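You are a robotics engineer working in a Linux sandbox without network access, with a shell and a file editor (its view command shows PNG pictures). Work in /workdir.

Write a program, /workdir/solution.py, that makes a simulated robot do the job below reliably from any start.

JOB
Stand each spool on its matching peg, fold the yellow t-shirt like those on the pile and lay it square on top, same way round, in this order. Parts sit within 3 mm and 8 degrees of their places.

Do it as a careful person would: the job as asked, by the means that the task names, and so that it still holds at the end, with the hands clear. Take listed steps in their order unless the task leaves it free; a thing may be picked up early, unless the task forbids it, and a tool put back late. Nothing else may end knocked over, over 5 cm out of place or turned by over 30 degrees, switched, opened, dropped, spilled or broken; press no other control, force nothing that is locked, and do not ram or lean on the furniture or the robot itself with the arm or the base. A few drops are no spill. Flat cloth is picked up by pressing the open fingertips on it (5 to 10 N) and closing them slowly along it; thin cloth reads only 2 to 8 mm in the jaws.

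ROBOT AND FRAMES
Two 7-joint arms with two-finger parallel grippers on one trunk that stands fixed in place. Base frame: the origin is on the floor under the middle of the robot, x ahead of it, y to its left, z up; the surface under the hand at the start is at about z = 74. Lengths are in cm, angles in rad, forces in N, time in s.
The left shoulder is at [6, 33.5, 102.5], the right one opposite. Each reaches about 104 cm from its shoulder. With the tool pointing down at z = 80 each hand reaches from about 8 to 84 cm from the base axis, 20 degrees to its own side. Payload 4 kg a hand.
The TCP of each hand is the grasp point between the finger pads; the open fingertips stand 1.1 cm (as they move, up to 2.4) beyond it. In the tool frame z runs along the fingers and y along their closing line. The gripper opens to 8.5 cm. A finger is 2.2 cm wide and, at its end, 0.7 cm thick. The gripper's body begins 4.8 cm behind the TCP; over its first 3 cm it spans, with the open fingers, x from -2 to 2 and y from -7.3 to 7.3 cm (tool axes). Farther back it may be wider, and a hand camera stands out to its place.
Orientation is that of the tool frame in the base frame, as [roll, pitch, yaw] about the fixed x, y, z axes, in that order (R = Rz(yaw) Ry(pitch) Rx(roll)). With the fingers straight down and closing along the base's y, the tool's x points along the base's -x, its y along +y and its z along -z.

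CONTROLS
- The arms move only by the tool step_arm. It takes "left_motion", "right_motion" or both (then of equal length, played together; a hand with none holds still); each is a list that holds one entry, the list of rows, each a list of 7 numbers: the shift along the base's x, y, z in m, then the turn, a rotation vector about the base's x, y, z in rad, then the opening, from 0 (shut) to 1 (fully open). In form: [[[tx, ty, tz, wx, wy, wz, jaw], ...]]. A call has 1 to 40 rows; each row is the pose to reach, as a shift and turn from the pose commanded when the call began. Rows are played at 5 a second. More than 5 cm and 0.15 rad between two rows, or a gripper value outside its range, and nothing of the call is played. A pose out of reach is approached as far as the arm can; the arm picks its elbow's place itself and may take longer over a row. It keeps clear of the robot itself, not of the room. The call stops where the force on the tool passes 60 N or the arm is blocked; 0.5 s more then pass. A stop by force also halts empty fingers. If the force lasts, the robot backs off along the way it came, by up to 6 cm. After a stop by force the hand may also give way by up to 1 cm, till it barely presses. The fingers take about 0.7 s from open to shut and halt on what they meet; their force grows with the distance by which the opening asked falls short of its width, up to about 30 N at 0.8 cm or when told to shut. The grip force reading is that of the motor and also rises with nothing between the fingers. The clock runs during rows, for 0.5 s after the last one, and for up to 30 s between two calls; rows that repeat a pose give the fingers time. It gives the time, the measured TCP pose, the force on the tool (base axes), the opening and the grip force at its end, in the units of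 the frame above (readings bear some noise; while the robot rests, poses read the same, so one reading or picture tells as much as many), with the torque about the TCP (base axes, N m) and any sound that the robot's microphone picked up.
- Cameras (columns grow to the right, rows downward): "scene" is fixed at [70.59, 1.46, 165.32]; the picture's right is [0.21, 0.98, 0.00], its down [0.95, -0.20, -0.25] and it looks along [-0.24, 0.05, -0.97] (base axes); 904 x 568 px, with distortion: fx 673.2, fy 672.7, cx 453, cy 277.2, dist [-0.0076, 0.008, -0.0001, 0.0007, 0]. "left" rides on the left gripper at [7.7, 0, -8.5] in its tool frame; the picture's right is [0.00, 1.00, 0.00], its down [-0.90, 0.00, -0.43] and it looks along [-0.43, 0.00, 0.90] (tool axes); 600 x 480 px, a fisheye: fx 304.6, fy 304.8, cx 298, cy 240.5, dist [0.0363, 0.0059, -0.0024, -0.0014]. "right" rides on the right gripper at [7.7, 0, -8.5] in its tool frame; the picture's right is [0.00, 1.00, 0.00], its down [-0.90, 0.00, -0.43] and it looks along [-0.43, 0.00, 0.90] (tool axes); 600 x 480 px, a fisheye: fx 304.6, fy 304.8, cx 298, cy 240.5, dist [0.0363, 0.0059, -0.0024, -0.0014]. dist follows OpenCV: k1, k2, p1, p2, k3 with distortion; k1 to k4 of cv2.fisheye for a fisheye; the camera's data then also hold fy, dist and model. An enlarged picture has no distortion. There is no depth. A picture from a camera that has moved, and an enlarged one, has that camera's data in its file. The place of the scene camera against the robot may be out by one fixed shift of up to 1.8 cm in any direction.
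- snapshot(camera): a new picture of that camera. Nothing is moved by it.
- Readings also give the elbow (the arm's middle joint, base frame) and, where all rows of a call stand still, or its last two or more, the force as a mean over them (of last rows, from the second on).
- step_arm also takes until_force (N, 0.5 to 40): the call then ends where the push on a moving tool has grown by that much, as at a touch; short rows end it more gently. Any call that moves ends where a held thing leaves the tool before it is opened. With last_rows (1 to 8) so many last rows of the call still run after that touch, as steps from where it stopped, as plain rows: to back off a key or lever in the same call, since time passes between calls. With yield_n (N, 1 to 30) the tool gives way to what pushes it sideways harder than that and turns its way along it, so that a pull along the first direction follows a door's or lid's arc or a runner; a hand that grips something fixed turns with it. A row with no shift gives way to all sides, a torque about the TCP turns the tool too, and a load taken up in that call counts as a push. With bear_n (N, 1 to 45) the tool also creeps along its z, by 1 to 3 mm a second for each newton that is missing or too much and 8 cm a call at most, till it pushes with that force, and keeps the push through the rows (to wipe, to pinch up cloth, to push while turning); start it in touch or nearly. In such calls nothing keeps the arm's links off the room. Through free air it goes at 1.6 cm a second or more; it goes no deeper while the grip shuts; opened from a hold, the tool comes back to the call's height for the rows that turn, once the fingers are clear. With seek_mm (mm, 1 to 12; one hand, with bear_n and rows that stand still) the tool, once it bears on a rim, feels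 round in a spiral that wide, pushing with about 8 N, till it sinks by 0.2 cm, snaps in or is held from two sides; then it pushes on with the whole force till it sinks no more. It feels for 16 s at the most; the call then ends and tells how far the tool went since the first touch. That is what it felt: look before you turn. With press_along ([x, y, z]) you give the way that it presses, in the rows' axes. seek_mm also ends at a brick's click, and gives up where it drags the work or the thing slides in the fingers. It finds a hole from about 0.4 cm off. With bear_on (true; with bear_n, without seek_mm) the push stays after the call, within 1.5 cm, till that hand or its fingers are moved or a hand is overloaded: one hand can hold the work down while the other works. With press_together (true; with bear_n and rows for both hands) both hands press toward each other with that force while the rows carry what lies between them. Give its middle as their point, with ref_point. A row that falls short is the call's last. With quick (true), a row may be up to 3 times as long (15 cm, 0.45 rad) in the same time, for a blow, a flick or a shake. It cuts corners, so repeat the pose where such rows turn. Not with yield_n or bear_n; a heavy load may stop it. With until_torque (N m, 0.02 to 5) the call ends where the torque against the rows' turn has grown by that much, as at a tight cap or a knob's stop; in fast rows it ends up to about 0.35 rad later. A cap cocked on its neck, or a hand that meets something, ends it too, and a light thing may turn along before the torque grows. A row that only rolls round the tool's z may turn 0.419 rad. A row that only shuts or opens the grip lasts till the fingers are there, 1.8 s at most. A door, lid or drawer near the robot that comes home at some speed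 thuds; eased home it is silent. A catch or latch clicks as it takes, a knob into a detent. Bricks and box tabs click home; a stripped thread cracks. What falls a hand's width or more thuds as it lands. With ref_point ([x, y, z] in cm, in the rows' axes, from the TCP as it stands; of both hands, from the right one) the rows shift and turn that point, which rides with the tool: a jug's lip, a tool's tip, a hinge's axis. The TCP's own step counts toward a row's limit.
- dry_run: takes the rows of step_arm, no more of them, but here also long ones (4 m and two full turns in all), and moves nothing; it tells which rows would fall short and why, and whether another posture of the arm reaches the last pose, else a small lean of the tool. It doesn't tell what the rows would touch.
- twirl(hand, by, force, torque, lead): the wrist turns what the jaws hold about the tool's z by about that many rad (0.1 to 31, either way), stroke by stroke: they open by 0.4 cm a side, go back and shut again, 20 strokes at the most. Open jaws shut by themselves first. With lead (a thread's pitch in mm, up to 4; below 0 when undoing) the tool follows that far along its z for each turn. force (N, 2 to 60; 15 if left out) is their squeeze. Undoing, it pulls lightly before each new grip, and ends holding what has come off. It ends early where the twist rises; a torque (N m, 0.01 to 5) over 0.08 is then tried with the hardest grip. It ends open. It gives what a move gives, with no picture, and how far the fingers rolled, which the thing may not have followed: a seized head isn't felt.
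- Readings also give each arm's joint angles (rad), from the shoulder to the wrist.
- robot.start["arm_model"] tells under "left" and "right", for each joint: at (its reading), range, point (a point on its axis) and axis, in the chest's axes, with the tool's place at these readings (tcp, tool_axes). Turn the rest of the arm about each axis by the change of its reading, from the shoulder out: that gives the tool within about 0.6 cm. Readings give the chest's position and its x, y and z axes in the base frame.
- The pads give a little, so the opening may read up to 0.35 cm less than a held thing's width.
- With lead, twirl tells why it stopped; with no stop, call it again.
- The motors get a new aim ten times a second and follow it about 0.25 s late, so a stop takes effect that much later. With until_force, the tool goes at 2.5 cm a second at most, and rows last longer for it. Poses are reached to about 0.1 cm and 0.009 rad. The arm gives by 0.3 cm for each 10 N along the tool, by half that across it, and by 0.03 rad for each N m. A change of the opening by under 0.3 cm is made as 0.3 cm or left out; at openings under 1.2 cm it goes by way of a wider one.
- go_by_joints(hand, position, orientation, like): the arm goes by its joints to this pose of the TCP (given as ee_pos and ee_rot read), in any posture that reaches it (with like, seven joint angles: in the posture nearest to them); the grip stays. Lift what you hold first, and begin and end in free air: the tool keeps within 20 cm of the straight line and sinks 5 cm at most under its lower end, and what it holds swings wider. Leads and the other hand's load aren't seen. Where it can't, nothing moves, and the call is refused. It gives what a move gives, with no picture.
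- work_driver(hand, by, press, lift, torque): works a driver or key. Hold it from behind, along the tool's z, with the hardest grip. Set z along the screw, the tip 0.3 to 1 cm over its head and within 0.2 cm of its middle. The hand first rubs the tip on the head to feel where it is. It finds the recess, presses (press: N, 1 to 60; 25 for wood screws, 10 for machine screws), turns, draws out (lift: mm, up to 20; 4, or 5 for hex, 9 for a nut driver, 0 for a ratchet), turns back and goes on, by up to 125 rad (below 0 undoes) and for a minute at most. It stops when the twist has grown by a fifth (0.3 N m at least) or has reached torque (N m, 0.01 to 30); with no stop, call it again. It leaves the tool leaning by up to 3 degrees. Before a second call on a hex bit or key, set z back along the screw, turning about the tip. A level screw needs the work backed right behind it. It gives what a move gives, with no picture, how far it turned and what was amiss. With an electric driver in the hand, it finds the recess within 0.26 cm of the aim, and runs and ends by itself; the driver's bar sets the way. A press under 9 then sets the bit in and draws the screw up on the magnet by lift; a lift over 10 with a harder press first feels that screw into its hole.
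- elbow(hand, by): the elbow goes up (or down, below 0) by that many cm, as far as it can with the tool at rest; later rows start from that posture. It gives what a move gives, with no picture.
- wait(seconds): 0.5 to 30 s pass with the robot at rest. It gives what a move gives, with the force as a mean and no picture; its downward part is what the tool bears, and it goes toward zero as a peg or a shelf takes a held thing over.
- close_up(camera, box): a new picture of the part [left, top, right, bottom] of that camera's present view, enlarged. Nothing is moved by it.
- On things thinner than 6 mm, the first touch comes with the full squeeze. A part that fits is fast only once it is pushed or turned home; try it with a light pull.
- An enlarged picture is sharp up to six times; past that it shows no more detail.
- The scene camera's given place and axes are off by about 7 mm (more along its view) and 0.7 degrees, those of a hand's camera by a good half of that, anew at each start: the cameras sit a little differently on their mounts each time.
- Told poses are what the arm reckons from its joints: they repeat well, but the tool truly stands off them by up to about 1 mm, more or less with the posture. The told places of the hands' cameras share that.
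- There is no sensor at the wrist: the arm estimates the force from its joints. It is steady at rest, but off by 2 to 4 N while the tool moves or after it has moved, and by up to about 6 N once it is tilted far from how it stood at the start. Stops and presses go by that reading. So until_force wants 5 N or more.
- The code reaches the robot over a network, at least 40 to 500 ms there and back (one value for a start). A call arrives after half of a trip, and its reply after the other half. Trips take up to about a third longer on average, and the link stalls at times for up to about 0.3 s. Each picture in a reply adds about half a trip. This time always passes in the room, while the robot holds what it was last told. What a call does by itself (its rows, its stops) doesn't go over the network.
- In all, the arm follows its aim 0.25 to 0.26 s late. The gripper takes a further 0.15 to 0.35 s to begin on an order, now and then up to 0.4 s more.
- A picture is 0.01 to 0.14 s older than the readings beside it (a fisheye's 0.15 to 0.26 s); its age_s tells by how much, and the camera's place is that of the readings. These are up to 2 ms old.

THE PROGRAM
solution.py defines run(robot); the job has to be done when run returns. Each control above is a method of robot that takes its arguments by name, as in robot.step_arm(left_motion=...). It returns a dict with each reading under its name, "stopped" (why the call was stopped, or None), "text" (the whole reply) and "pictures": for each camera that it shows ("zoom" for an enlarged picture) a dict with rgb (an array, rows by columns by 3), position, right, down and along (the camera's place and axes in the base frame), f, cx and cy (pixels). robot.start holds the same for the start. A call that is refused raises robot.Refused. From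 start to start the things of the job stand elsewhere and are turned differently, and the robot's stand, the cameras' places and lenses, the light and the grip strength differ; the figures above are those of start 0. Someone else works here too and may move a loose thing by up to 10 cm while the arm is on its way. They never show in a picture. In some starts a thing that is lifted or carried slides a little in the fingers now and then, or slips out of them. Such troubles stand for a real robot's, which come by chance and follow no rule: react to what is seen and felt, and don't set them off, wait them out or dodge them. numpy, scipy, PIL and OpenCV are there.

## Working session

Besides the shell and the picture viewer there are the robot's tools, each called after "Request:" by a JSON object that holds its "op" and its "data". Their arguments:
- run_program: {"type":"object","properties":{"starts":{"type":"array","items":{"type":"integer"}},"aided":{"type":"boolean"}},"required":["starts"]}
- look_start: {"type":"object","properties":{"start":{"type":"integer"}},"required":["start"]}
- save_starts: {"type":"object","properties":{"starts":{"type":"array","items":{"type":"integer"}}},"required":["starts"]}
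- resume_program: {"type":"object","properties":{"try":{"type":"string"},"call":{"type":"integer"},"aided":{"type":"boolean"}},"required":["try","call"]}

Start 0 reads:
clock: 0.0
left_ee_pos: [42.17, 18.27, 107.44]
left_ee_rot: [3.141, 0.0, -3.141]
left_force: [0.0, 0.0, 0.0]
left_torque: [0.0, 0.0, 0.0]
left_gripper_width: 8.51
left_grasp_force: 0.0
left_joint angles: [0.052, 0.22, -0.419, 1.538, 0.091, 1.403, 2.665]
left_elbow: [14.9, 33.1, 143.61]
right_ee_pos: [50.25, -20.71, 102.4]
right_ee_rot: [3.141, 0.0, -3.14]
right_force: [0.0, 0.0, 0.0]
right_torque: [0.0, 0.0, 0.0]
right_gripper_width: 8.51
right_grasp_force: 0.1
right_joint angles: [-0.311, 0.55, -0.969, 1.433, 0.454, 1.395, 2.475]
right_elbow: [26.28, -40.39, 138.6]
chest position: [0.02, 0.02, 102.48]
chest axes: [[1.0, 0.0004, 0.0], [-0.0004, 1.0, 0.0], [0.0, 0.0, 1.0]]
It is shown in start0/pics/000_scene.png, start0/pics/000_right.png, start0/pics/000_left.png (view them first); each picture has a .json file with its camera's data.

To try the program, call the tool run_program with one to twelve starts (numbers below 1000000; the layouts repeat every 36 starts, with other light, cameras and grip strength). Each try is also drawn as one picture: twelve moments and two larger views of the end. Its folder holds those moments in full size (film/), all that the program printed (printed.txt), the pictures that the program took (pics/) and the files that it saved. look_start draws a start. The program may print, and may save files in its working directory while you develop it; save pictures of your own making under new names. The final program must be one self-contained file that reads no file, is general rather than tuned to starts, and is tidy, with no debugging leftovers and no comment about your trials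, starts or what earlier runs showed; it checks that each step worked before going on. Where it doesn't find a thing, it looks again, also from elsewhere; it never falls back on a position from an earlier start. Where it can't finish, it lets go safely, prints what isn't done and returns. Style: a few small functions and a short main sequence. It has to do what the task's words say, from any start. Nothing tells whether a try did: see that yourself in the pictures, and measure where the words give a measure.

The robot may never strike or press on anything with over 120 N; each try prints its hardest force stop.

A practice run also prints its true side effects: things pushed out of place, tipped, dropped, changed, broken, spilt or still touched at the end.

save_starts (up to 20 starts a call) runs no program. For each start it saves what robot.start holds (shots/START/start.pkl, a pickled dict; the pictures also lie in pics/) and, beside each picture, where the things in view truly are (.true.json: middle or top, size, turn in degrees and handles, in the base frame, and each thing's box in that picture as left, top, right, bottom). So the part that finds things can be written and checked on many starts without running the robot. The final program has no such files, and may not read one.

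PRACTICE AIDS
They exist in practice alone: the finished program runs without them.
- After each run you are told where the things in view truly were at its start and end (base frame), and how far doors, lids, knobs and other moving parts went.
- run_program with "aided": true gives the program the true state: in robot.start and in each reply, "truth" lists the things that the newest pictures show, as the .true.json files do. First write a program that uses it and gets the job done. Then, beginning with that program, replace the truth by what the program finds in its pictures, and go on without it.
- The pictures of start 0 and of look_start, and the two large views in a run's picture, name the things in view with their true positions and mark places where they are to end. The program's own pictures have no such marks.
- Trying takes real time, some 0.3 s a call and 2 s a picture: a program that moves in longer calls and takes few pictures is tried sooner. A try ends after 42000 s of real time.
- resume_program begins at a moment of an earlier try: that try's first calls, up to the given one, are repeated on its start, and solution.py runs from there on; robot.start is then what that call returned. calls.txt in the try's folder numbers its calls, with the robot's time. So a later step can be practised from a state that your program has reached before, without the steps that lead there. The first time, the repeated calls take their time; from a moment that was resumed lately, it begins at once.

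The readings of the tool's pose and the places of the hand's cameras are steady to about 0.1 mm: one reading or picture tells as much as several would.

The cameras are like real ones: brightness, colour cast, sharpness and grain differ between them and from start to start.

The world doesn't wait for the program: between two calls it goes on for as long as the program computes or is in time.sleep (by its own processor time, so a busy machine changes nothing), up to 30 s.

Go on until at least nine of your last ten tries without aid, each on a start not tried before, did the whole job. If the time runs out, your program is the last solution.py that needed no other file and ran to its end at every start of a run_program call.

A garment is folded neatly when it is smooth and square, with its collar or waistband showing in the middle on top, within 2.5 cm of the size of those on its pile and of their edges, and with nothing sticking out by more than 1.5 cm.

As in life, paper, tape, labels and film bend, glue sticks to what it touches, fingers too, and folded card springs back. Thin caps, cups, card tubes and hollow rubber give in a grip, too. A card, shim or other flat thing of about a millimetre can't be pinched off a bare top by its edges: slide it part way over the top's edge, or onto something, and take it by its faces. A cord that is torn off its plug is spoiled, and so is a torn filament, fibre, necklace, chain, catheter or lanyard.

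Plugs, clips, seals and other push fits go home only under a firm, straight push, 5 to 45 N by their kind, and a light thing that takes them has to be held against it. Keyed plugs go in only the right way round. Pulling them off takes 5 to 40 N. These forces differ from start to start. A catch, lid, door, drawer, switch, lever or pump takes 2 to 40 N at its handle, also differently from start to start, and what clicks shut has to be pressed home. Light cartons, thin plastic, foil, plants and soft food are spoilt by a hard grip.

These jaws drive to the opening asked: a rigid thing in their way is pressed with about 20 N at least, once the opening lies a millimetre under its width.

```bash
cd /workdir; ls -laR . | head -50; cat start0/pics/*.json; nproc; free -g; python3 -c "import cv2, scipy, numpy; print(cv2.__version__, scipy.__version__, numpy.__version__)"; python3 --version
```

```text
.:
total 16
drwxr-xr-x  4 agent agent 4096 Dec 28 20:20 .
drwxr-xr-x 22 root  root  4096 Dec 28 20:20 ..
drwxr-xr-x  2 agent agent 4096 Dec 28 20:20 pics
drwxr-xr-x  3 agent agent 4096 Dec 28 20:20 start0

./pics:
total 8
drwxr-xr-x 2 agent agent 4096 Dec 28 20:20 .
drwxr-xr-x 4 agent agent 4096 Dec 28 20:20 ..

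./start0:
total 12
drwxr-xr-x 3 agent agent 4096 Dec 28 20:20 .
drwxr-xr-x 4 agent agent 4096 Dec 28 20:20 ..
drwxr-xr-x 2 agent agent 4096 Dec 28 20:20 pics

./start0/pics:
total 1424
drwxr-xr-x 2 agent agent   4096 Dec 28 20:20 .
drwxr-xr-x 3 agent agent   4096 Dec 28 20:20 ..
-rw-r--r-- 1 agent agent    266 Jan  1  1970 000_left.json
-rw-r--r-- 1 agent agent 420710 Jan  1  1970 000_left.png
-rw-r--r-- 1 agent agent    270 Jan  1  1970 000_right.json
-rw-r--r-- 1 agent agent 378787 Jan  1  1970 000_right.png
-rw-r--r-- 1 agent agent    270 Jan  1  1970 000_scene.json
-rw-r--r-- 1 agent agent 634809 Jan  1  1970 000_scene.png
{"position": [34.47, 18.38, 115.91], "right": [0.001, 1.0, 0.0006], "down": [0.9027, -0.0011, 0.4303], "along": [0.4303, 0.0, -0.9027], "f": 304.6, "cx": 298.0, "cy": 240.5, "fy": 304.8, "dist": [0.0363, 0.0059, -0.0024, -0.0014], "model": "fisheye", "age_s": 0.214}{"position": [42.5, -20.79, 110.95], "right": [-0.0003, 1.0, 0.0002], "down": [0.9026, 0.0002, 0.4304], "along": [0.4304, 0.0003, -0.9026], "f": 304.6, "cx": 298.0, "cy": 240.5, "fy": 304.8, "dist": [0.0363, 0.0059, -0.0024, -0.0014], "model": "fisheye", "age_s": 0.196}{"position": [70.59, 1.46, 165.32], "right": [0.2088, 0.978, 0.0], "down": [0.9468, -0.2022, -0.2505], "along": [-0.245, 0.0523, -0.9681], "f": 673.2, "cx": 453.0, "cy": 277.2, "fy": 672.7, "dist": [-0.0076, 0.008, -0.0001, 0.0007, 0], "model": "radial", "age_s": 0.025}2
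               total        used        free      shared  buff/cache   available
Mem:               3           0           3           0           0           3
Swap:              0           0           0
4.12.0 1.16.1 2.3.5
Python 3.13.15
```

View /workdir/start0/pics/000_scene.png

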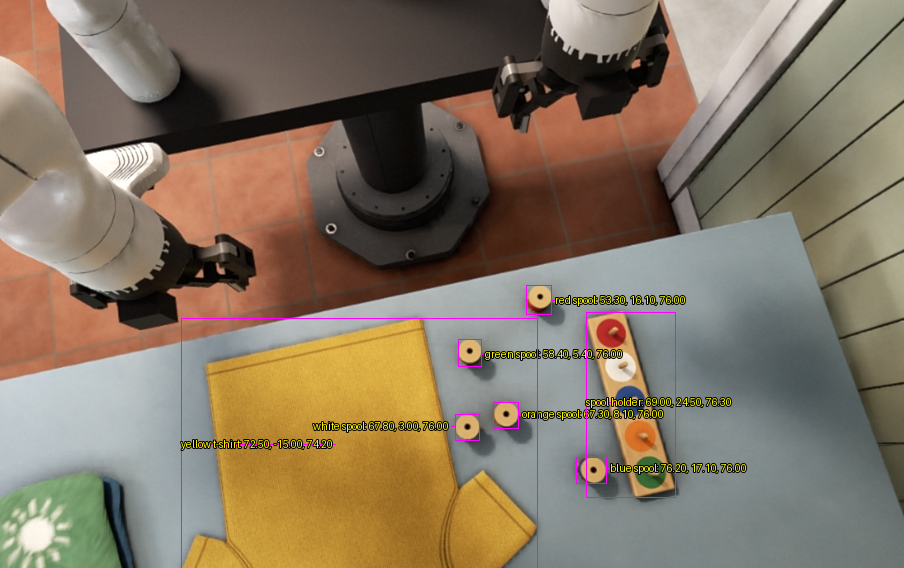

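View /workdir/start0/pics/000_right.png

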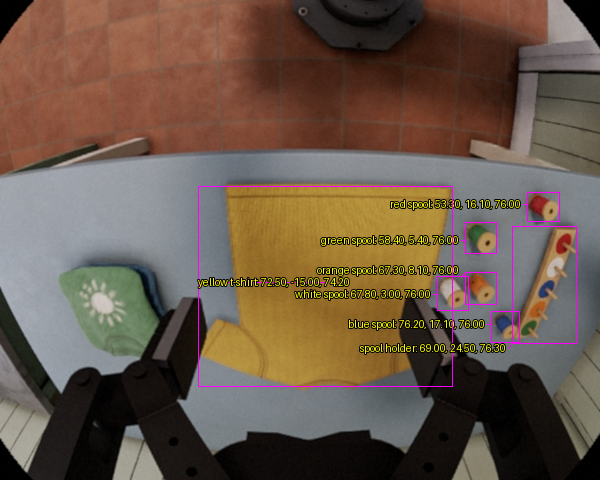

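View /workdir/start0/pics/000_left.png

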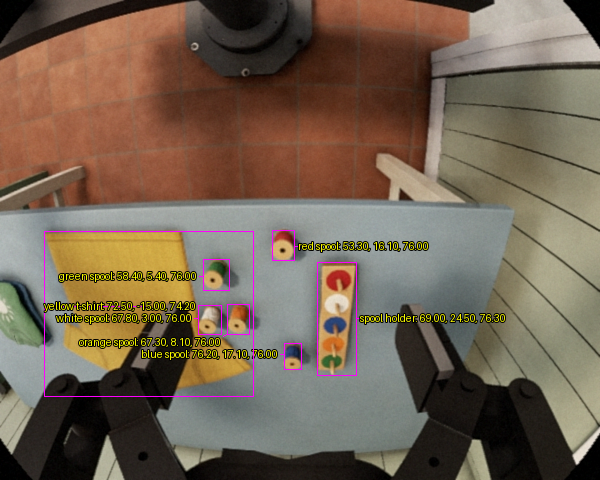

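Request:
{"op": "save_starts", "data": {"starts": [0,1,2,3,4,5,6,7,8,9,10,11,12,13,14,15,16,17,18,19]}}

```text
shots/0: start.pkl, pics/000_scene.true.json, pics/000_right.true.json, pics/000_left.true.json
shots/1: start.pkl, pics/000_scene.true.json, pics/000_right.true.json, pics/000_left.true.json
shots/2: start.pkl, pics/000_scene.true.json, pics/000_right.true.json, pics/000_left.true.json
shots/3: start.pkl, pics/000_scene.true.json, pics/000_right.true.json, pics/000_left.true.json
shots/4: start.pkl, pics/000_scene.true.json, pics/000_right.true.json, pics/000_left.true.json
shots/5: start.pkl, pics/000_scene.true.json, pics/000_right.true.json, pics/000_left.true.json
shots/6: start.pkl, pics/000_scene.true.json, pics/000_right.true.json, pics/000_left.true.json
shots/7: start.pkl, pics/000_scene.true.json, pics/000_right.true.json, pics/000_left.true.json
shots/8: start.pkl, pics/000_scene.true.json, pics/000_right.true.json, pics/000_left.true.json
shots/9: start.pkl, pics/000_scene.true.json, pics/000_right.true.json, pics/000_left.true.json
shots/10: start.pkl, pics/000_scene.true.json, pics/000_right.true.json, pics/000_left.true.json
shots/11: start.pkl, pics/000_scene.true.json, pics/000_right.true.json, pics/000_left.true.json
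shots/12: start.pkl, pics/000_scene.true.json, pics/000_right.true.json, pics/000_left.true.json
shots/13: start.pkl, pics/000_scene.true.json, pics/000_right.true.json, pics/000_left.true.json
shots/14: start.pkl, pics/000_scene.true.json, pics/000_right.true.json, pics/000_left.true.json
shots/15: start.pkl, pics/000_scene.true.json, pics/000_right.true.json, pics/000_left.true.json
shots/16: start.pkl, pics/000_scene.true.json, pics/000_right.true.json, pics/000_left.true.json
shots/17: start.pkl, pics/000_scene.true.json, pics/000_right.true.json, pics/000_left.true.json
shots/18: start.pkl, pics/000_scene.true.json, pics/000_right.true.json, pics/000_left.true.json
shots/19: start.pkl, pics/000_scene.true.json, pics/000_right.true.json, pics/000_left.true.json
```

Request:
{"op": "look_start", "data": {"start": 1}}

```text
clock: 0.0
left_ee_pos: [53.97, 31.92, 100.41]
left_ee_rot: [-3.142, 0.0, 3.141]
left_force: [0.0, 0.0, 0.0]
left_torque: [0.0, 0.0, 0.0]
left_gripper_width: 8.52
left_grasp_force: 0.1
left_joint angles: [-0.59, 0.695, -1.141, 1.403, 0.628, 1.436, 2.601]
left_elbow: [27.51, 48.5, 135.23]
right_ee_pos: [42.94, -16.59, 108.59]
right_ee_rot: [3.14, 0.002, 3.14]
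right_force: [0.0, 0.0, 0.0]
right_torque: [0.0, 0.0, 0.0]
right_gripper_width: 8.52
right_grasp_force: 0.1
right_joint angles: [-0.155, 0.307, -0.787, 1.457, 0.216, 1.463, 2.51]
right_elbow: [18.09, -35.61, 142.71]
chest position: [0.01, 0.01, 102.48]
chest axes: [[1.0, 0.0, 0.0], [0.0, 1.0, 0.0], [0.0, 0.0, 1.0]]
pictures: runs/002_start1/pics/000_scene.png, runs/002_start1/pics/000_right.png, runs/002_start1/pics/000_left.png
```

Request:
{"op": "save_starts", "data": {"starts": [20,21,22,23,24,25,26,27,28,29,30,31,32,33,34,35]}}

```text
shots/20: start.pkl, pics/000_scene.true.json, pics/000_right.true.json, pics/000_left.true.json
shots/21: start.pkl, pics/000_scene.true.json, pics/000_right.true.json, pics/000_left.true.json
shots/22: start.pkl, pics/000_scene.true.json, pics/000_right.true.json, pics/000_left.true.json
shots/23: start.pkl, pics/000_scene.true.json, pics/000_right.true.json, pics/000_left.true.json
shots/24: start.pkl, pics/000_scene.true.json, pics/000_right.true.json, pics/000_left.true.json
shots/25: start.pkl, pics/000_scene.true.json, pics/000_right.true.json, pics/000_left.true.json
shots/26: start.pkl, pics/000_scene.true.json, pics/000_right.true.json, pics/000_left.true.json
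shots/27: start.pkl, pics/000_scene.true.json, pics/000_right.true.json, pics/000_left.true.json
shots/28: start.pkl, pics/000_scene.true.json, pics/000_right.true.json, pics/000_left.true.json
shots/29: start.pkl, pics/000_scene.true.json, pics/000_right.true.json, pics/000_left.true.json
shots/30: start.pkl, pics/000_scene.true.json, pics/000_right.true.json, pics/000_left.true.json
shots/31: start.pkl, pics/000_scene.true.json, pics/000_right.true.json, pics/000_left.true.json
shots/32: start.pkl, pics/000_scene.true.json, pics/000_right.true.json, pics/000_left.true.json
shots/33: start.pkl, pics/000_scene.true.json, pics/000_right.true.json, pics/000_left.true.json
shots/34: start.pkl, pics/000_scene.true.json, pics/000_right.true.json, pics/000_left.true.json
shots/35: start.pkl, pics/000_scene.true.json, pics/000_right.true.json, pics/000_left.true.json
```

```bash
cd /workdir; ls shots/0 shots/0/pics; cat shots/0/pics/000_right.true.json; echo; python3 -c "
import pickle
s=pickle.load(open('shots/0/start.pkl','rb'))
for k,v in s.items():
    if k=='pictures':
        for c,p in v.items(): print(c,{a:(b if a!='rgb' else b.shape) for a,b in p.items()})
    else: print(k,repr(v))
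"
```

```text
shots/0:
pics
start.pkl

shots/0/pics:
000_left.json
000_left.png
000_left.true.json
000_right.json
000_right.png
000_right.true.json
000_scene.json
000_scene.png
000_scene.true.json
{"time_s": 0.0, "things": [{"name": "red spool", "centre": [53.3, 16.1, 76.0], "size": [3.0, 2.9, 4.0], "yaw": 106.0, "tilt": 0, "foot_top_z": [74.0, 78.0], "box": [527, 192, 559, 221]}, {"name": "white spool", "centre": [67.8, 3.0, 76.0], "size": [3.0, 2.9, 4.0], "yaw": -94.0, "tilt": 0, "foot_top_z": [74.0, 78.0], "box": [437, 276, 468, 310]}, {"name": "blue spool", "centre": [76.2, 17.1, 76.0], "size": [3.0, 2.9, 4.0], "yaw": -178.0, "tilt": 0, "foot_top_z": [74.0, 78.0], "box": [491, 311, 519, 342]}, {"name": "orange spool", "centre": [67.3, 8.1, 76.0], "size": [3.0, 2.9, 4.0], "yaw": -53.0, "tilt": 0, "foot_top_z": [74.0, 78.0], "box": [465, 272, 496, 304]}, {"name": "green spool", "centre": [58.4, 5.4, 76.0], "size": [3.0, 2.9, 4.0], "yaw": -78.0, "tilt": 0, "foot_top_z": [74.0, 78.0], "box": [465, 222, 496, 253]}, {"name": "yellow t-shirt", "centre": [72.5, -15.0, 74.2], "corners": [[52.0, 0.1, 74.3], [52.0, -30.0, 74.2], [82.6, -38.0, 74.3], [82.6, 8.1, 74.3]], "top_z": 74.8, "own_corners": [[52.0, -30.0, 74.2], [52.0, 0.1, 74.3], [82.6, 8.1, 74.3], [82.6, -38.0, 74.3]], "lies_open": 1.0, "neck": [90.5, -15.0, 74.2], "box": [198, 186, 452, 386]}, {"name": "spool holder", "centre": [69.0, 24.5, 76.3], "size": [23.6, 5.2, 4.7], "yaw": 0.0, "tilt": 0, "foot_top_z": [74.0, 78.7], "box": [512, 226, 576, 343]}]}
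stopped None
text 'clock: 0.0\nleft_ee_pos: [42.17, 18.27, 107.44]\nleft_ee_rot: [3.141, 0.0, -3.141]\nleft_force: [0.0, 0.0, 0.0]\nleft_torque: [0.0, 0.0, 0.0]\nleft_gripper_width: 8.51\nleft_grasp_force: 0.0\nleft_joint angles: [0.052, 0.22, -0.419, 1.538, 0.091, 1.403, 2.665]\nleft_elbow: [14.9, 33.1, 143.61]\nright_ee_pos: [50.25, -20.71, 102.4]\nright_ee_rot: [3.141, 0.0, -3.14]\nright_force: [0.0, 0.0, 0.0]\nright_torque: [0.0, 0.0, 0.0]\nright_gripper_width: 8.51\nright_grasp_force: 0.1\nright_joint angles: [-0.311, 0.55, -0.969, 1.433, 0.454, 1.395, 2.475]\nright_elbow: [26.28, -40.39, 138.6]\nchest position: [0.02, 0.02, 102.48]\nchest axes: [[1.0, 0.0004, 0.0], [-0.0004, 1.0, 0.0], [0.0, 0.0, 1.0]]'
clock 0.0
left_ee_pos [42.17, 18.27, 107.44]
left_ee_rot [3.141, 0.0, -3.141]
left_force [0.0, 0.0, 0.0]
left_torque [0.0, 0.0, 0.0]
left_gripper_width 8.51
left_grasp_force 0.0
left_joint angles [0.052, 0.22, -0.419, 1.538, 0.091, 1.403, 2.665]
left_elbow [14.9, 33.1, 143.61]
right_ee_pos [50.25, -20.71, 102.4]
right_ee_rot [3.141, 0.0, -3.14]
right_force [0.0, 0.0, 0.0]
right_torque [0.0, 0.0, 0.0]
right_gripper_width 8.51
right_grasp_force 0.1
right_joint angles [-0.311, 0.55, -0.969, 1.433, 0.454, 1.395, 2.475]
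right_elbow [26.28, -40.39, 138.6]
chest position [0.02, 0.02, 102.48]
chest axes [[1.0, 0.0004, 0.0], [-0.0004, 1.0, 0.0], [0.0, 0.0, 1.0]]
scene {'position': array([ 70.59,   1.46, 165.32]), 'right': array([0.2088, 0.978 , 0.    ]), 'down': array([ 0.9468, -0.2022, -0.2505]), 'along': array([-0.245 ,  0.0523, -0.9681]), 'f': 673.2, 'cx': 453.0, 'cy': 277.2, 'fy': 672.7, 'dist': array([-0.0076,  0.008 , -0.0001,  0.0007,  0.    ]), 'model': 'radial', 'age_s': 0.025, 'rgb': (568, 904, 3)}
right {'position': array([ 42.5 , -20.79, 110.95]), 'right': array([-3.e-04,  1.e+00,  2.e-04]), 'down': array([9.026e-01, 2.000e-04, 4.304e-01]), 'along': array([ 4.304e-01,  3.000e-04, -9.026e-01]), 'f': 304.6, 'cx': 298.0, 'cy': 240.5, 'fy': 304.8, 'dist': array([ 0.0363,  0.0059, -0.0024, -0.0014]), 'model': 'fisheye', 'age_s': 0.196, 'rgb': (480, 600, 3)}
left {'position': array([ 34.47,  18.38, 115.91]), 'right': array([1.e-03, 1.e+00, 6.e-04]), 'down': array([ 0.9027, -0.0011,  0.4303]), 'along': array([ 0.4303,  0.    , -0.9027]), 'f': 304.6, 'cx': 298.0, 'cy': 240.5, 'fy': 304.8, 'dist': array([ 0.0363,  0.0059, -0.0024, -0.0014]), 'model': 'fisheye', 'age_s': 0.214, 'rgb': (480, 600, 3)}
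arm_model {'left': {'at': [0.05271, 0.22026, -0.41888, 1.53746, 0.09023, 1.40324, 2.66442], 'range': [[-3.05433, 3.05433], [-2.19911, 2.19911], [-3.05433, 3.05433], [0.03491, 2.53073], [-3.05433, 3.05433], [-2.04204, 2.04204], [-3.05433, 3.05433]], 'point': [[6.0, 33.0, -12.84], [6.03, 33.54, 0.0], [10.65, 33.93, 20.53], [14.96, 33.12, 41.12], [32.93, 23.11, 37.69], [42.19, 18.29, 35.92], [42.18, 18.27, 19.18]], 'axis': [[0.0, 0.0, -1.0], [0.0526, 0.9986, 0.0], [0.2182, -0.0115, 0.9758], [0.4445, 0.8914, -0.0889], [0.8756, -0.4533, -0.1671], [0.4597, 0.8881, -0.0001], [-0.0003, 0.0001, -1.0]], 'slides': [False, False, False, False, False, False, False], 'tcp': [42.18, 18.28, 4.97], 'tool_axes': [[-1.0, 0.0005, 0.0003], [0.0005, 1.0, 0.0001], [-0.0003, 0.0001, -1.0]]}, 'right': {'at': [-0.31049, 0.55048, -0.96883, 1.43292, 0.45361, 1.39417, 2.47453], 'range': [[-3.05433, 3.05433], [-2.19911, 2.19911], [-3.05433, 3.05433], [0.03491, 2.53073], [-3.05433, 3.05433], [-2.04204, 2.04204], [-3.05433, 3.05433]], 'point': [[6.0, -33.0, -12.84], [5.84, -33.51, 0.0], [16.12, -37.48, 17.93], [26.29, -40.36, 36.13], [42.08, -27.18, 32.73], [50.26, -20.71, 30.87], [50.24, -20.71, 14.12]], 'axis': [[0.0, 0.0, 1.0], [0.3055, 0.9522, 0.0], [-0.4981, 0.1598, -0.8522], [-0.4958, 0.7538, 0.4312], [-0.7731, -0.6093, 0.1763], [-0.6191, 0.7853, -0.0002], [0.0003, 0.0006, 1.0]], 'slides': [False, False, False, False, False, False, False], 'tcp': [50.24, -20.72, -0.08], 'tool_axes': [[-1.0, -0.0005, 0.0003], [-0.0005, 1.0, -0.0005], [-0.0003, -0.0006, -1.0]]}}
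```

```bash
cd /workdir; mkdir -p dev; cat > dev/sheet.py <<'E'
import pickle, numpy as np, cv2, sys
for cam,w in (('scene',452),('right',400),('left',400)):
  for part in range(3):
    ims=[]
    for i in range(part*12,part*12+12):
        s=pickle.load(open(f'shots/{i}/start.pkl','rb'))
        im=s['pictures'][cam]['rgb'][:,:,::-1].copy()
        im=cv2.resize(im,(w,int(w*im.shape[0]/im.shape[1])),interpolation=cv2.INTER_AREA)
        if ims: im=cv2.resize(im,ims[0].shape[1::-1])
        cv2.putText(im,str(i),(5,20),0,0.7,(255,0,255),2)
        ims.append(im)
    cv2.imwrite(f'dev/sheet_{cam}{part}.jpg',np.vstack([np.hstack(ims[r*4:r*4+4]) for r in range(3)]))
E
python3 dev/sheet.py
python3 - <<'E'
import json,pickle
for i in range(36):
    th={}
    for c in ('scene','left','right'):
        for t in json.load(open(f'/workdir/shots/{i}/pics/000_{c}.true.json'))['things']: th[t['name']]=t
    s=pickle.load(open(f'/workdir/shots/{i}/start.pkl','rb'))
    print(i,'L',s['left_ee_pos'],'R',s['right_ee_pos'],'cam',s['pictures']['scene']['position'], s['chest position'])
    for n,t in th.items():
        if 'shirt' in n: print('    ',n,t['centre'],t['own_corners'],t['neck'])
        elif 'holder' in n: print('    ',n,t['centre'],t['size'],t['yaw'])
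    print('    ',[(n.split()[0],t['centre'][:2]) for n,t in th.items() if n.endswith('spool')], [t['size'] for n,t in th.items() if n.endswith('spool')][0], [n for n in th if not('spool' in n or 'shirt' in n)])
E
```

```text
0 L [42.17, 18.27, 107.44] R [50.25, -20.71, 102.4] cam [ 70.59   1.46 165.32] [0.02, 0.02, 102.48]
     yellow t-shirt [72.5, -15.0, 74.2] [[52.0, -30.0, 74.2], [52.0, 0.1, 74.3], [82.6, 8.1, 74.3], [82.6, -38.0, 74.3]] [90.5, -15.0, 74.2]
     spool holder [69.0, 24.5, 76.3] [23.6, 5.2, 4.7] 0.0
     [('red', [53.3, 16.1]), ('white', [67.8, 3.0]), ('blue', [76.2, 17.1]), ('orange', [67.3, 8.1]), ('green', [58.4, 5.4])] [3.0, 2.9, 4.0] []
1 L [53.97, 31.92, 100.41] R [42.94, -16.59, 108.59] cam [ 22.4    9.59 161.76] [0.01, 0.01, 102.48]
     yellow t-shirt [67.5, -15.0, 74.2] [[47.0, -30.1, 74.2], [47.0, 0.1, 74.3], [77.6, 8.0, 74.3], [77.6, -38.0, 74.3]] [85.5, -15.0, 74.2]
     spool holder [64.0, 24.5, 76.3] [23.6, 5.2, 4.7] 0.0
     [('red', [65.3, 8.0]), ('white', [52.5, 9.5]), ('blue', [58.4, 12.8]), ('orange', [48.8, 21.9]), ('green', [74.5, 14.6])] [3.0, 2.9, 4.0] []
2 L [49.12, 23.23, 99.29] R [49.6, -22.32, 103.36] cam [ 56.8   12.58 168.72] [0.0, 0.01, 102.49]
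     yellow t-shirt [67.5, -20.0, 74.2] [[47.0, -35.0, 74.2], [47.0, -4.9, 74.3], [77.6, 3.1, 74.3], [77.6, -43.0, 74.3]] [85.5, -20.0, 74.2]
     spool holder [64.0, 19.5, 76.3] [23.6, 5.2, 4.7] 0.0
     [('red', [68.1, 2.6]), ('white', [60.1, 3.6]), ('blue', [59.8, 10.1]), ('orange', [48.1, 1.5]), ('green', [85.7, 3.0])] [3.0, 2.9, 4.0] []
3 L [46.61, 27.85, 107.07] R [53.73, -8.4, 98.75] cam [ 42.69   2.57 165.84] [0.0, 0.02, 102.49]
     yellow t-shirt [67.5, -10.0, 74.2] [[47.0, -25.1, 74.2], [47.0, 5.1, 74.3], [77.6, 13.0, 74.3], [77.6, -33.0, 74.3]] [85.5, -10.0, 74.2]
     spool holder [64.0, 29.5, 76.3] [23.6, 5.2, 4.7] 0.0Traceback (most recent call last):
  File "<stdin>", line 9, in <module>
KeyError: 'own_corners'
```

View /workdir/dev/sheet_scene0.jpg

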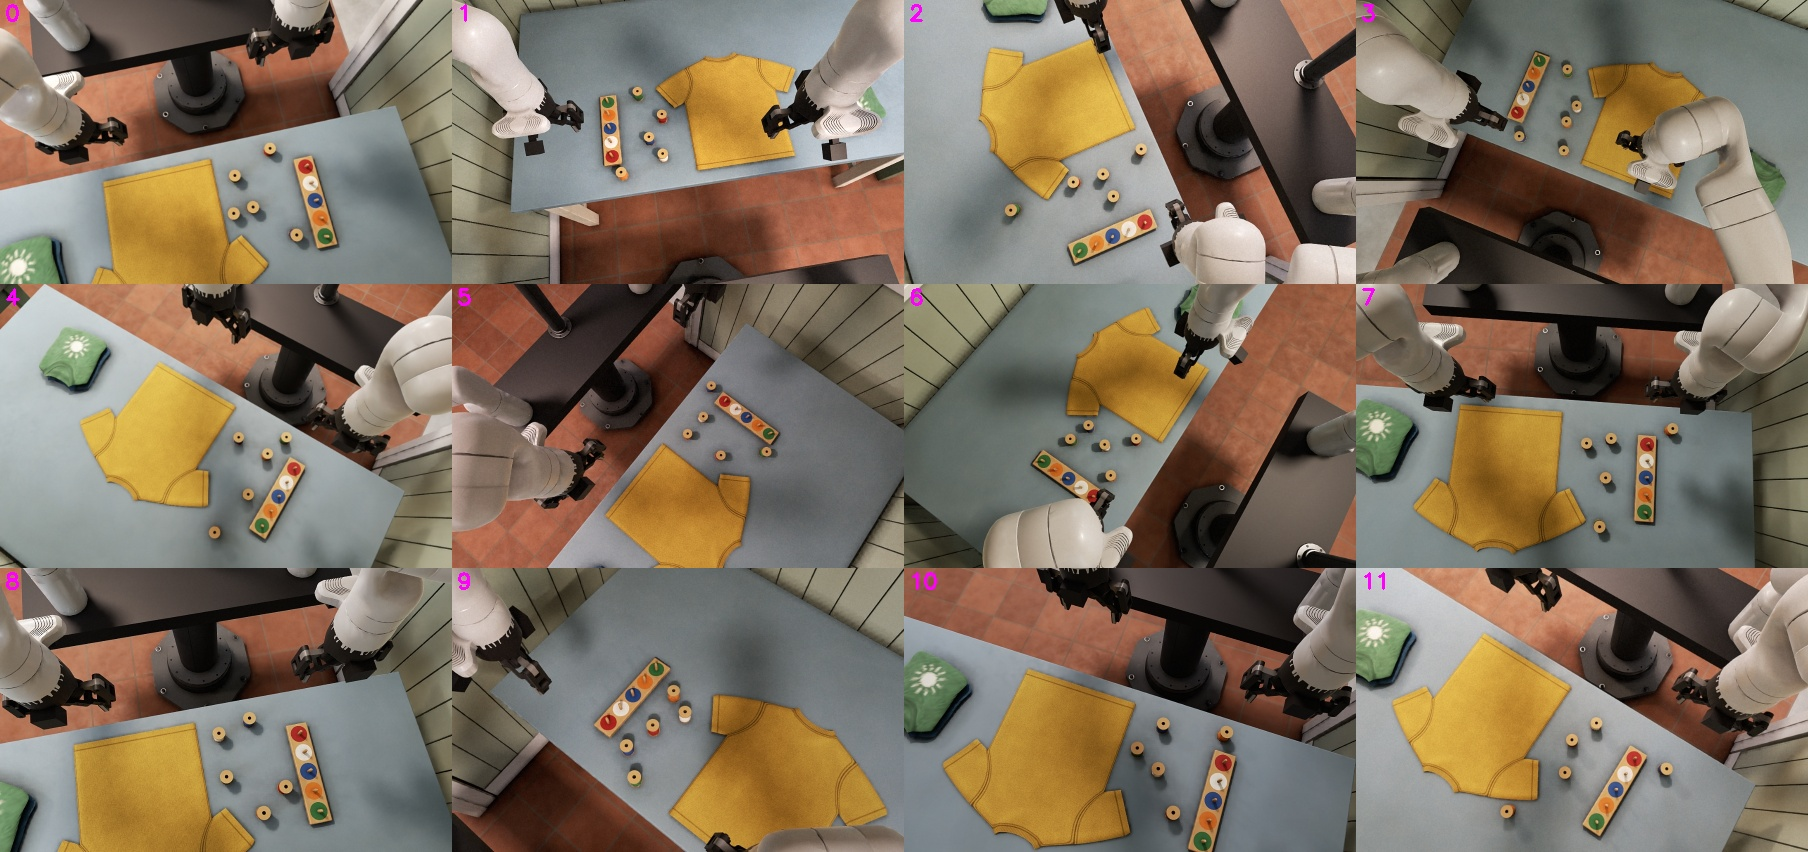

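```bash
cd /workdir; python3 - <<'E'
import json,pickle
for i in range(36):
    th={}
    for c in ('scene','left','right'):
        for t in json.load(open(f'/workdir/shots/{i}/pics/000_{c}.true.json'))['things']: th[t['name']]=t
    s=pickle.load(open(f'/workdir/shots/{i}/start.pkl','rb'))
    print(i,'L',s['left_ee_pos'],'R',s['right_ee_pos'], s['chest position'][2], end=' ')
    for n,t in th.items():
        if 'yellow t-' in n: print(t['centre'],t['own_corners'][0],t['own_corners'][2],end=' ')
        elif 'holder' in n: print('H',t['centre'],t['size'],t['yaw'],end=' ')
    print()
    print('    ',[(n.split()[0][:2],*t['centre'][:2]) for n,t in th.items() if n.endswith('spool')])
    for n,t in th.items():
        if not('spool' in n or 'yellow t-' in n): print('      ',t)
E
```

```text
0 L [42.17, 18.27, 107.44] R [50.25, -20.71, 102.4] 102.48 [72.5, -15.0, 74.2] [52.0, -30.0, 74.2] [82.6, 8.1, 74.3] H [69.0, 24.5, 76.3] [23.6, 5.2, 4.7] 0.0 
     [('re', 53.3, 16.1), ('wh', 67.8, 3.0), ('bl', 76.2, 17.1), ('or', 67.3, 8.1), ('gr', 58.4, 5.4)]
1 L [53.97, 31.92, 100.41] R [42.94, -16.59, 108.59] 102.48 [67.5, -15.0, 74.2] [47.0, -30.1, 74.2] [77.6, 8.0, 74.3] H [64.0, 24.5, 76.3] [23.6, 5.2, 4.7] 0.0 
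     [('re', 65.3, 8.0), ('wh', 52.5, 9.5), ('bl', 58.4, 12.8), ('or', 48.8, 21.9), ('gr', 74.5, 14.6)]
2 L [49.12, 23.23, 99.29] R [49.6, -22.32, 103.36] 102.49 [67.5, -20.0, 74.2] [47.0, -35.0, 74.2] [77.6, 3.1, 74.3] H [64.0, 19.5, 76.3] [23.6, 5.2, 4.7] 0.0 
     [('re', 68.1, 2.6), ('wh', 60.1, 3.6), ('bl', 59.8, 10.1), ('or', 48.1, 1.5), ('gr', 85.7, 3.0)]
3 L [46.61, 27.85, 107.07] R [53.73, -8.4, 98.75] 102.49 [67.5, -10.0, 74.2] [47.0, -25.1, 74.2] [77.6, 13.0, 74.3] H [64.0, 29.5, 76.3] [23.6, 5.2, 4.7] 0.0 
     [('re', 48.7, 11.1), ('wh', 63.2, 12.6), ('bl', 47.9, 25.4), ('or', 57.4, 13.7), ('gr', 73.1, 19.6)]
       {'name': 'folded green t-shirt', 'centre': [59.3, -45.4, 77.0], 'size': [18.0, 19.9, 2.0], 'yaw': -105.0, 'tilt': 0, 'foot_top_z': [76.0, 78.1], 'box': [-10, 146, 94, 295]}
       {'name': 'folded blue t-shirt', 'centre': [59.7, -45.1, 75.0], 'size': [18.0, 19.9, 2.0], 'yaw': -108.0, 'tilt': 0, 'foot_top_z': [73.7, 76.2], 'box': [10, 147, 104, 289]}
4 L [50.17, 20.92, 101.79] R [44.38, -11.91, 107.39] 102.47 [67.5, -20.0, 74.2] [47.0, -35.1, 74.2] [77.6, 3.0, 74.3] H [64.0, 19.5, 76.3] [23.6, 5.2, 4.7] 0.0 
     [('re', 81.5, 9.4), ('wh', 68.2, 11.9), ('bl', 55.8, 1.2), ('or', 55.5, 10.8), ('gr', 48.3, 13.0)]
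5 L [42.5, 17.67, 108.33] R [47.22, -26.89, 108.32] 102.49 [72.5, -25.0, 74.2] [52.0, -40.0, 74.2] [82.6, -1.9, 74.3] H [69.0, 14.5, 76.3] [23.6, 5.2, 4.7] 0.0 
     [('re', 69.6, -1.6), ('wh', 57.3, 5.2), ('bl', 52.9, 15.4), ('or', 56.8, -2.7), ('gr', 80.6, 8.5)]
6 L [48.94, 23.61, 104.45] R [50.82, -19.3, 102.21] 102.48 [67.5, -20.0, 74.2] [47.0, -35.1, 74.2] [77.6, 3.0, 74.3] H [64.0, 19.5, 76.3] [23.6, 5.2, 4.7] 0.0 
     [('re', 53.8, -1.2), ('wh', 60.6, 5.5), ('bl', 68.1, 3.4), ('or', 54.0, 12.0), ('gr', 70.1, 9.8)]
       {'name': 'folded green t-shirt', 'centre': [58.0, -53.8, 77.0], 'size': [18.0, 19.9, 2.0], 'yaw': -86.0, 'tilt': 0, 'foot_top_z': [76.0, 78.1], 'box': [10, 159, 126, 293]}
       {'name': 'folded blue t-shirt', 'centre': [58.6, -53.2, 75.0], 'size': [18.0, 19.9, 2.0], 'yaw': -89.0, 'tilt': 0, 'foot_top_z': [73.7, 76.2], 'box': [82, 161, 136, 286]}
7 L [47.87, 25.62, 100.76] R [51.46, -17.53, 104.67] 102.5 [67.5, -15.0, 74.2] [47.0, -30.0, 74.2] [77.6, 8.1, 74.3] H [64.0, 24.5, 76.3] [23.6, 5.2, 4.7] 0.0 
     [('re', 56.0, 7.6), ('wh', 64.9, 13.3), ('bl', 54.1, 14.2), ('or', 50.2, 31.0), ('gr', 77.7, 12.5)]
       {'name': 'folded green t-shirt', 'centre': [59.0, -51.8, 77.0], 'size': [18.0, 19.9, 2.0], 'yaw': -110.0, 'tilt': 0, 'foot_top_z': [76.0, 78.1], 'box': [32, 150, 127, 287]}
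8 L [50.38, 20.32, 104.55] R [49.51, -22.47, 105.29] 102.48 [67.5, -20.0, 74.2] [47.0, -35.0, 74.2] [77.6, 3.1, 74.3] H [64.0, 19.5, 76.3] [23.6, 5.2, 4.7] 0.0 
     [('re', 66.6, 13.0), ('wh', 51.5, 0.3), ('bl', 49.2, 8.2), ('or', 71.2, 6.9), ('gr', 61.8, 0.2)]
9 L [47.46, 36.66, 103.5] R [44.35, -12.15, 104.77] 102.46 [67.5, -10.0, 74.2] [47.0, -25.1, 74.2] [77.6, 13.0, 74.3] H [64.0, 29.5, 76.3] [23.6, 5.2, 4.7] 0.0 
     [('re', 60.2, 20.0), ('wh', 67.5, 16.1), ('bl', 52.6, 21.6), ('or', 70.3, 21.6), ('gr', 48.2, 15.5)]
10 L [50.31, 20.71, 105.12] R [43.47, -14.91, 105.65] 102.49 [67.5, -20.0, 74.2] [47.0, -35.1, 74.2] [77.6, 3.0, 74.3] H [64.0, 19.5, 76.3] [23.6, 5.2, 4.7] 0.0 
     [('re', 69.7, 11.5), ('wh', 61.6, 5.4), ('bl', 50.9, 3.3), ('or', 48.0, 18.1), ('gr', 58.6, -0.7)]
11 L [46.52, 28.09, 108.48] R [44.75, -10.53, 108.9] 102.49 [67.5, -15.0, 74.2] [47.0, -30.1, 74.2] [77.6, 8.0, 74.3] H [64.0, 24.5, 76.3] [23.6, 5.2, 4.7] 0.0 
     [('re', 59.6, 8.4), ('wh', 52.5, 11.4), ('bl', 52.9, 32.5), ('or', 82.9, 4.6), ('gr', 67.4, 11.4)]
12 L [49.89, 21.37, 105.33] R [49.16, -23.17, 103.4] 102.47 [67.5, -20.0, 74.2] [47.0, -35.0, 74.2] [77.6, 3.1, 74.3] H [64.0, 19.5, 76.3] [23.6, 5.2, 4.7] 0.0 
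     [('re', 46.4, 20.3), ('wh', 57.9, 1.4), ('bl', 66.2, 0.6), ('or', 51.4, 0.3), ('gr', 65.3, 8.7)]
13 L [42.73, 17.0, 107.76] R [51.53, -17.32, 101.99] 102.49 [67.5, -20.0, 74.2] [47.0, -35.1, 74.2] [77.6, 3.0, 74.3] H [64.0, 19.5, 76.3] [23.6, 5.2, 4.7] 0.0 
     [('re', 71.8, 12.8), ('wh', 48.0, 7.2), ('bl', 55.8, 2.5), ('or', 73.8, 5.5), ('gr', 61.9, 0.1)]
14 L [48.76, 24.0, 98.09] R [51.9, -15.97, 101.76] 102.49 [67.5, -20.0, 74.2] [47.0, -35.0, 74.2] [77.6, 3.1, 74.3] H [64.0, 19.5, 76.3] [23.6, 5.2, 4.7] 0.0 
     [('re', 77.5, 8.5), ('wh', 62.5, -1.6), ('bl', 47.7, 16.6), ('or', 71.8, 10.1), ('gr', 63.8, 9.8)]
15 L [43.73, 14.19, 106.77] R [49.2, -23.18, 103.47] 102.47 [67.5, -30.0, 74.2] [47.0, -45.0, 74.2] [77.6, -6.9, 74.3] H [64.0, 9.5, 76.3] [23.6, 5.2, 4.7] 0.0 
     [('re', 61.1, -9.2), ('wh', 69.3, 0.3), ('bl', 46.9, 4.3), ('or', 49.3, -9.5), ('gr', 61.2, -3.0)]
16 L [43.99, 13.54, 106.18] R [55.12, -29.93, 99.33] 102.49 [72.5, -25.0, 74.2] [52.0, -40.0, 74.2] [82.6, -1.9, 74.3] H [69.0, 14.5, 76.3] [23.6, 5.2, 4.7] 0.0 
     [('re', 58.9, -0.2), ('wh', 55.8, 21.1), ('bl', 66.7, -3.3), ('or', 80.5, 4.2), ('gr', 70.4, 7.2)]
       {'name': 'folded green t-shirt', 'centre': [67.6, -62.8, 77.0], 'size': [18.0, 19.9, 2.0], 'yaw': -96.0, 'tilt': 0, 'foot_top_z': [76.0, 78.1], 'box': [19, 205, 132, 330]}
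       {'name': 'folded blue t-shirt', 'centre': [68.1, -62.4, 75.0], 'size': [18.0, 19.9, 2.0], 'yaw': -99.0, 'tilt': 0, 'foot_top_z': [73.7, 76.2], 'box': [40, 203, 139, 321]}
17 L [43.3, 15.42, 107.31] R [49.69, -21.93, 100.89] 102.47 [67.5, -25.0, 74.2] [47.0, -40.0, 74.2] [77.6, -1.9, 74.3] H [64.0, 14.5, 76.3] [23.6, 5.2, 4.7] 0.0 
     [('re', 65.4, 0.5), ('wh', 63.3, -7.8), ('bl', 73.0, 3.7), ('or', 52.4, 5.8), ('gr', 48.6, 20.3)]
18 L [42.74, 16.95, 107.49] R [50.58, -19.86, 99.92] 102.49 [67.5, -20.0, 74.2] [47.0, -35.1, 74.2] [77.6, 3.0, 74.3] H [64.0, 19.5, 76.3] [23.6, 5.2, 4.7] 0.0 
     [('re', 70.9, 13.1), ('wh', 68.8, 3.4), ('bl', 59.9, 10.3), ('or', 49.7, -1.5), ('gr', 49.6, 13.4)]
19 L [52.51, 14.07, 101.26] R [50.67, -19.72, 98.18] 102.46 [67.5, -25.0, 74.2] [47.0, -40.1, 74.2] [77.6, -2.0, 74.3] H [64.0, 14.5, 76.3] [23.6, 5.2, 4.7] 0.0 
     [('re', 67.6, 2.4), ('wh', 52.8, 0.7), ('bl', 58.1, -5.2), ('or', 61.0, 3.3), ('gr', 50.9, 8.6)]
20 L [51.55, 35.83, 102.61] R [52.22, -14.99, 103.01] 102.48 [67.5, -15.0, 74.2] [47.0, -30.0, 74.2] [77.6, 8.1, 74.3] H [64.0, 24.5, 76.3] [23.6, 5.2, 4.7] 0.0 
     [('re', 57.6, 7.5), ('wh', 51.3, 10.5), ('bl', 52.0, 16.4), ('or', 71.3, 17.5), ('gr', 51.5, 5.7)]
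21 L [49.35, 22.72, 105.8] R [50.61, -19.84, 103.92] 102.49 [67.5, -20.0, 74.2] [47.0, -35.1, 74.2] [77.6, 3.0, 74.3] H [64.0, 19.5, 76.3] [23.6, 5.2, 4.7] 0.0 
     [('re', 72.0, 9.4), ('wh', 54.9, 7.5), ('bl', 47.7, 16.2), ('or', 48.3, 1.7), ('gr', 60.7, 10.8)]
       {'name': 'folded green t-shirt', 'centre': [60.5, -54.1, 77.0], 'size': [18.0, 19.9, 2.0], 'yaw': -85.0, 'tilt': 0, 'foot_top_z': [76.0, 78.1], 'box': [28, 179, 139, 302]}
22 L [48.77, 39.45, 99.97] R [52.07, -15.41, 100.97] 102.47 [67.5, -10.0, 74.2] [47.0, -25.0, 74.2] [77.6, 13.1, 74.3] H [64.0, 29.5, 76.3] [23.6, 5.2, 4.7] 0.0 
     [('re', 69.4, 14.3), ('wh', 57.1, 18.8), ('bl', 60.9, 13.9), ('or', 50.5, 17.9), ('gr', 65.1, 19.5)]
       {'name': 'folded green t-shirt', 'centre': [58.6, -46.5, 77.0], 'size': [18.0, 19.9, 2.0], 'yaw': -78.0, 'tilt': 0, 'foot_top_z': [76.0, 78.1], 'box': [16, 145, 147, 295]}
       {'name': 'folded blue t-shirt', 'centre': [59.0, -45.5, 75.0], 'size': [18.0, 19.9, 2.0], 'yaw': -80.0, 'tilt': 0, 'foot_top_z': [73.7, 76.2], 'box': [90, 147, 156, 281]}
23 L [53.17, 27.6, 101.66] R [51.29, -18.03, 98.84] 102.46 [72.5, -25.0, 74.2] [52.0, -40.1, 74.2] [82.6, -2.0, 74.3] H [69.0, 14.5, 76.3] [23.6, 5.2, 4.7] 0.0 
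     [('re', 58.6, -4.8), ('wh', 55.9, 5.2), ('bl', 60.2, 21.8), ('or', 71.5, 3.3), ('gr', 62.5, 1.6)]
24 L [51.18, 18.24, 100.5] R [48.65, -24.38, 100.22] 102.49 [67.5, -25.0, 74.2] [47.0, -40.0, 74.2] [77.6, -1.9, 74.3] H [64.0, 14.5, 76.3] [23.6, 5.2, 4.7] 0.0 
     [('re', 47.2, 5.4), ('wh', 63.9, -4.4), ('bl', 61.2, 3.7), ('or', 47.5, 12.8), ('gr', 51.3, -5.5)]
       {'name': 'folded green t-shirt', 'centre': [55.9, -58.0, 77.0], 'size': [18.0, 19.9, 2.0], 'yaw': -88.0, 'tilt': 0, 'foot_top_z': [76.0, 78.1], 'box': [7, 165, 124, 301]}
       {'name': 'folded blue t-shirt', 'centre': [56.5, -57.5, 75.0], 'size': [18.0, 19.9, 2.0], 'yaw': -91.0, 'tilt': 0, 'foot_top_z': [73.7, 76.2], 'box': [79, 167, 133, 296]}
25 L [50.42, 20.31, 102.08] R [47.57, -26.37, 108.83] 102.49 [67.5, -30.0, 74.2] [47.0, -45.0, 74.2] [77.6, -6.9, 74.3] H [64.0, 9.5, 76.3] [23.6, 5.2, 4.7] 0.0 
     [('re', 49.3, 3.2), ('wh', 52.7, 16.3), ('bl', 53.1, -4.5), ('or', 61.3, 0.7), ('gr', 47.1, -12.1)]
26 L [50.4, 33.46, 101.54] R [44.65, -10.96, 104.19] 102.49 [67.5, -15.0, 74.2] [47.0, -30.1, 74.2] [77.6, 8.0, 74.3] H [64.0, 24.5, 76.3] [23.6, 5.2, 4.7] 0.0 
     [('re', 46.8, 23.7), ('wh', 69.4, 12.9), ('bl', 50.2, 16.5), ('or', 52.3, 7.7), ('gr', 57.8, 13.6)]
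27 L [40.8, 21.01, 107.98] R [51.41, -17.68, 98.82] 102.5 [67.5, -15.0, 74.2] [47.0, -30.0, 74.2] [77.6, 8.1, 74.3] H [64.0, 24.5, 76.3] [23.6, 5.2, 4.7] 0.0 
     [('re', 55.5, 6.9), ('wh', 64.2, 17.6), ('bl', 65.3, 6.1), ('or', 54.1, 12.7), ('gr', 74.2, 12.1)]
       {'name': 'folded green t-shirt', 'centre': [58.9, -52.5, 77.0], 'size': [18.0, 19.9, 2.0], 'yaw': -86.0, 'tilt': 0, 'foot_top_z': [76.0, 78.1], 'box': [-8, 164, 110, 306]}
       {'name': 'folded blue t-shirt', 'centre': [59.4, -51.8, 75.0], 'size': [18.0, 19.9, 2.0], 'yaw': -88.0, 'tilt': 0, 'foot_top_z': [73.7, 76.2], 'box': [61, 165, 122, 299]}
28 L [43.44, 14.87, 104.91] R [44.04, -13.27, 105.07] 102.49 [67.5, -20.0, 74.2] [47.0, -35.0, 74.2] [77.6, 3.1, 74.3] H [64.0, 19.5, 76.3] [23.6, 5.2, 4.7] 0.0 
     [('re', 69.5, 6.0), ('wh', 76.0, 12.0), ('bl', 53.7, -0.7), ('or', 54.8, 10.8), ('gr', 62.9, -2.1)]
29 L [55.66, 28.83, 98.52] R [44.44, -11.98, 108.41] 102.48 [67.5, -20.0, 74.2] [47.0, -35.1, 74.2] [77.6, 3.0, 74.3] H [64.0, 19.5, 76.3] [23.6, 5.2, 4.7] 0.0 
     [('re', 65.2, 13.8), ('wh', 67.2, 2.8), ('bl', 56.9, 2.7), ('or', 71.5, 11.8), ('gr', 45.2, 11.6)]
30 L [48.96, 23.61, 102.03] R [48.85, -23.95, 104.43] 102.46 [67.5, -20.0, 74.2] [47.0, -35.0, 74.2] [77.6, 3.1, 74.3] H [64.0, 19.5, 76.3] [23.6, 5.2, 4.7] 0.0 
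     [('re', 76.8, 7.4), ('wh', 54.2, 4.0), ('bl', 66.3, 3.5), ('or', 50.9, 9.6), ('gr', 69.0, 12.1)]
31 L [46.87, 27.6, 108.06] R [52.54, -13.86, 98.43] 102.49 [67.5, -20.0, 74.2] [47.0, -35.1, 74.2] [77.6, 3.0, 74.3] H [64.0, 19.5, 76.3] [23.6, 5.2, 4.7] 0.0 
     [('re', 57.5, 8.1), ('wh', 46.5, 16.5), ('bl', 58.7, 0.3), ('or', 51.7, 5.6), ('gr', 68.1, 10.5)]
32 L [51.43, 17.55, 99.59] R [51.42, -32.23, 100.55] 102.47 [67.5, -25.0, 74.2] [47.0, -40.1, 74.2] [77.6, -2.0, 74.3] H [64.0, 14.5, 76.3] [23.6, 5.2, 4.7] 0.0 
     [('re', 66.7, 0.6), ('wh', 46.1, -7.3), ('bl', 57.3, -1.7), ('or', 64.8, -7.0), ('gr', 73.4, 0.8)]
       {'name': 'folded green t-shirt', 'centre': [69.1, -63.5, 77.0], 'size': [18.0, 19.9, 2.0], 'yaw': -76.0, 'tilt': 0, 'foot_top_z': [76.0, 78.1], 'box': [36, 239, 158, 356]}
       {'name': 'folded blue t-shirt', 'centre': [69.5, -62.6, 75.0], 'size': [18.0, 19.9, 2.0], 'yaw': -79.0, 'tilt': 0, 'foot_top_z': [73.7, 76.2], 'box': [74, 237, 163, 320]}
33 L [47.99, 25.47, 106.47] R [44.78, -10.19, 106.87] 102.49 [72.5, -10.0, 74.2] [52.0, -25.1, 74.2] [82.6, 13.0, 74.3] H [69.0, 29.5, 76.3] [23.6, 5.2, 4.7] 0.0 
     [('re', 70.5, 7.6), ('wh', 60.4, 9.4), ('bl', 55.8, 21.7), ('or', 53.8, 8.3), ('gr', 73.0, 16.3)]
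34 L [41.7, 19.31, 107.36] R [51.97, -15.79, 102.06] 102.47 [67.5, -20.0, 74.2] [47.0, -35.0, 74.2] [77.6, 3.1, 74.3] H [64.0, 19.5, 76.3] [23.6, 5.2, 4.7] 0.0 
     [('re', 65.5, 5.4), ('wh', 54.3, 10.3), ('bl', 53.5, 4.4), ('or', 81.1, 5.8), ('gr', 59.1, 28.2)]
35 L [54.67, 30.84, 98.92] R [49.1, -23.1, 102.45] 102.47 [67.5, -20.0, 74.2] [47.0, -35.0, 74.2] [77.6, 3.1, 74.3] H [64.0, 19.5, 76.3] [23.6, 5.2, 4.7] 0.0 
     [('re', 60.8, -0.5), ('wh', 54.6, 9.6), ('bl', 55.9, 2.2), ('or', 66.8, 8.7), ('gr', 60.8, 9.8)]
       {'name': 'folded green t-shirt', 'centre': [56.3, -53.8, 77.0], 'size': [18.0, 19.9, 2.0], 'yaw': -92.0, 'tilt': 0, 'foot_top_z': [76.0, 78.1], 'box': [29, 157, 146, 292]}
       {'name': 'folded blue t-shirt', 'centre': [56.9, -53.3, 75.0], 'size': [18.0, 19.9, 2.0], 'yaw': -94.0, 'tilt': 0, 'foot_top_z': [73.7, 76.2], 'box': [108, 163, 155, 288]}
```

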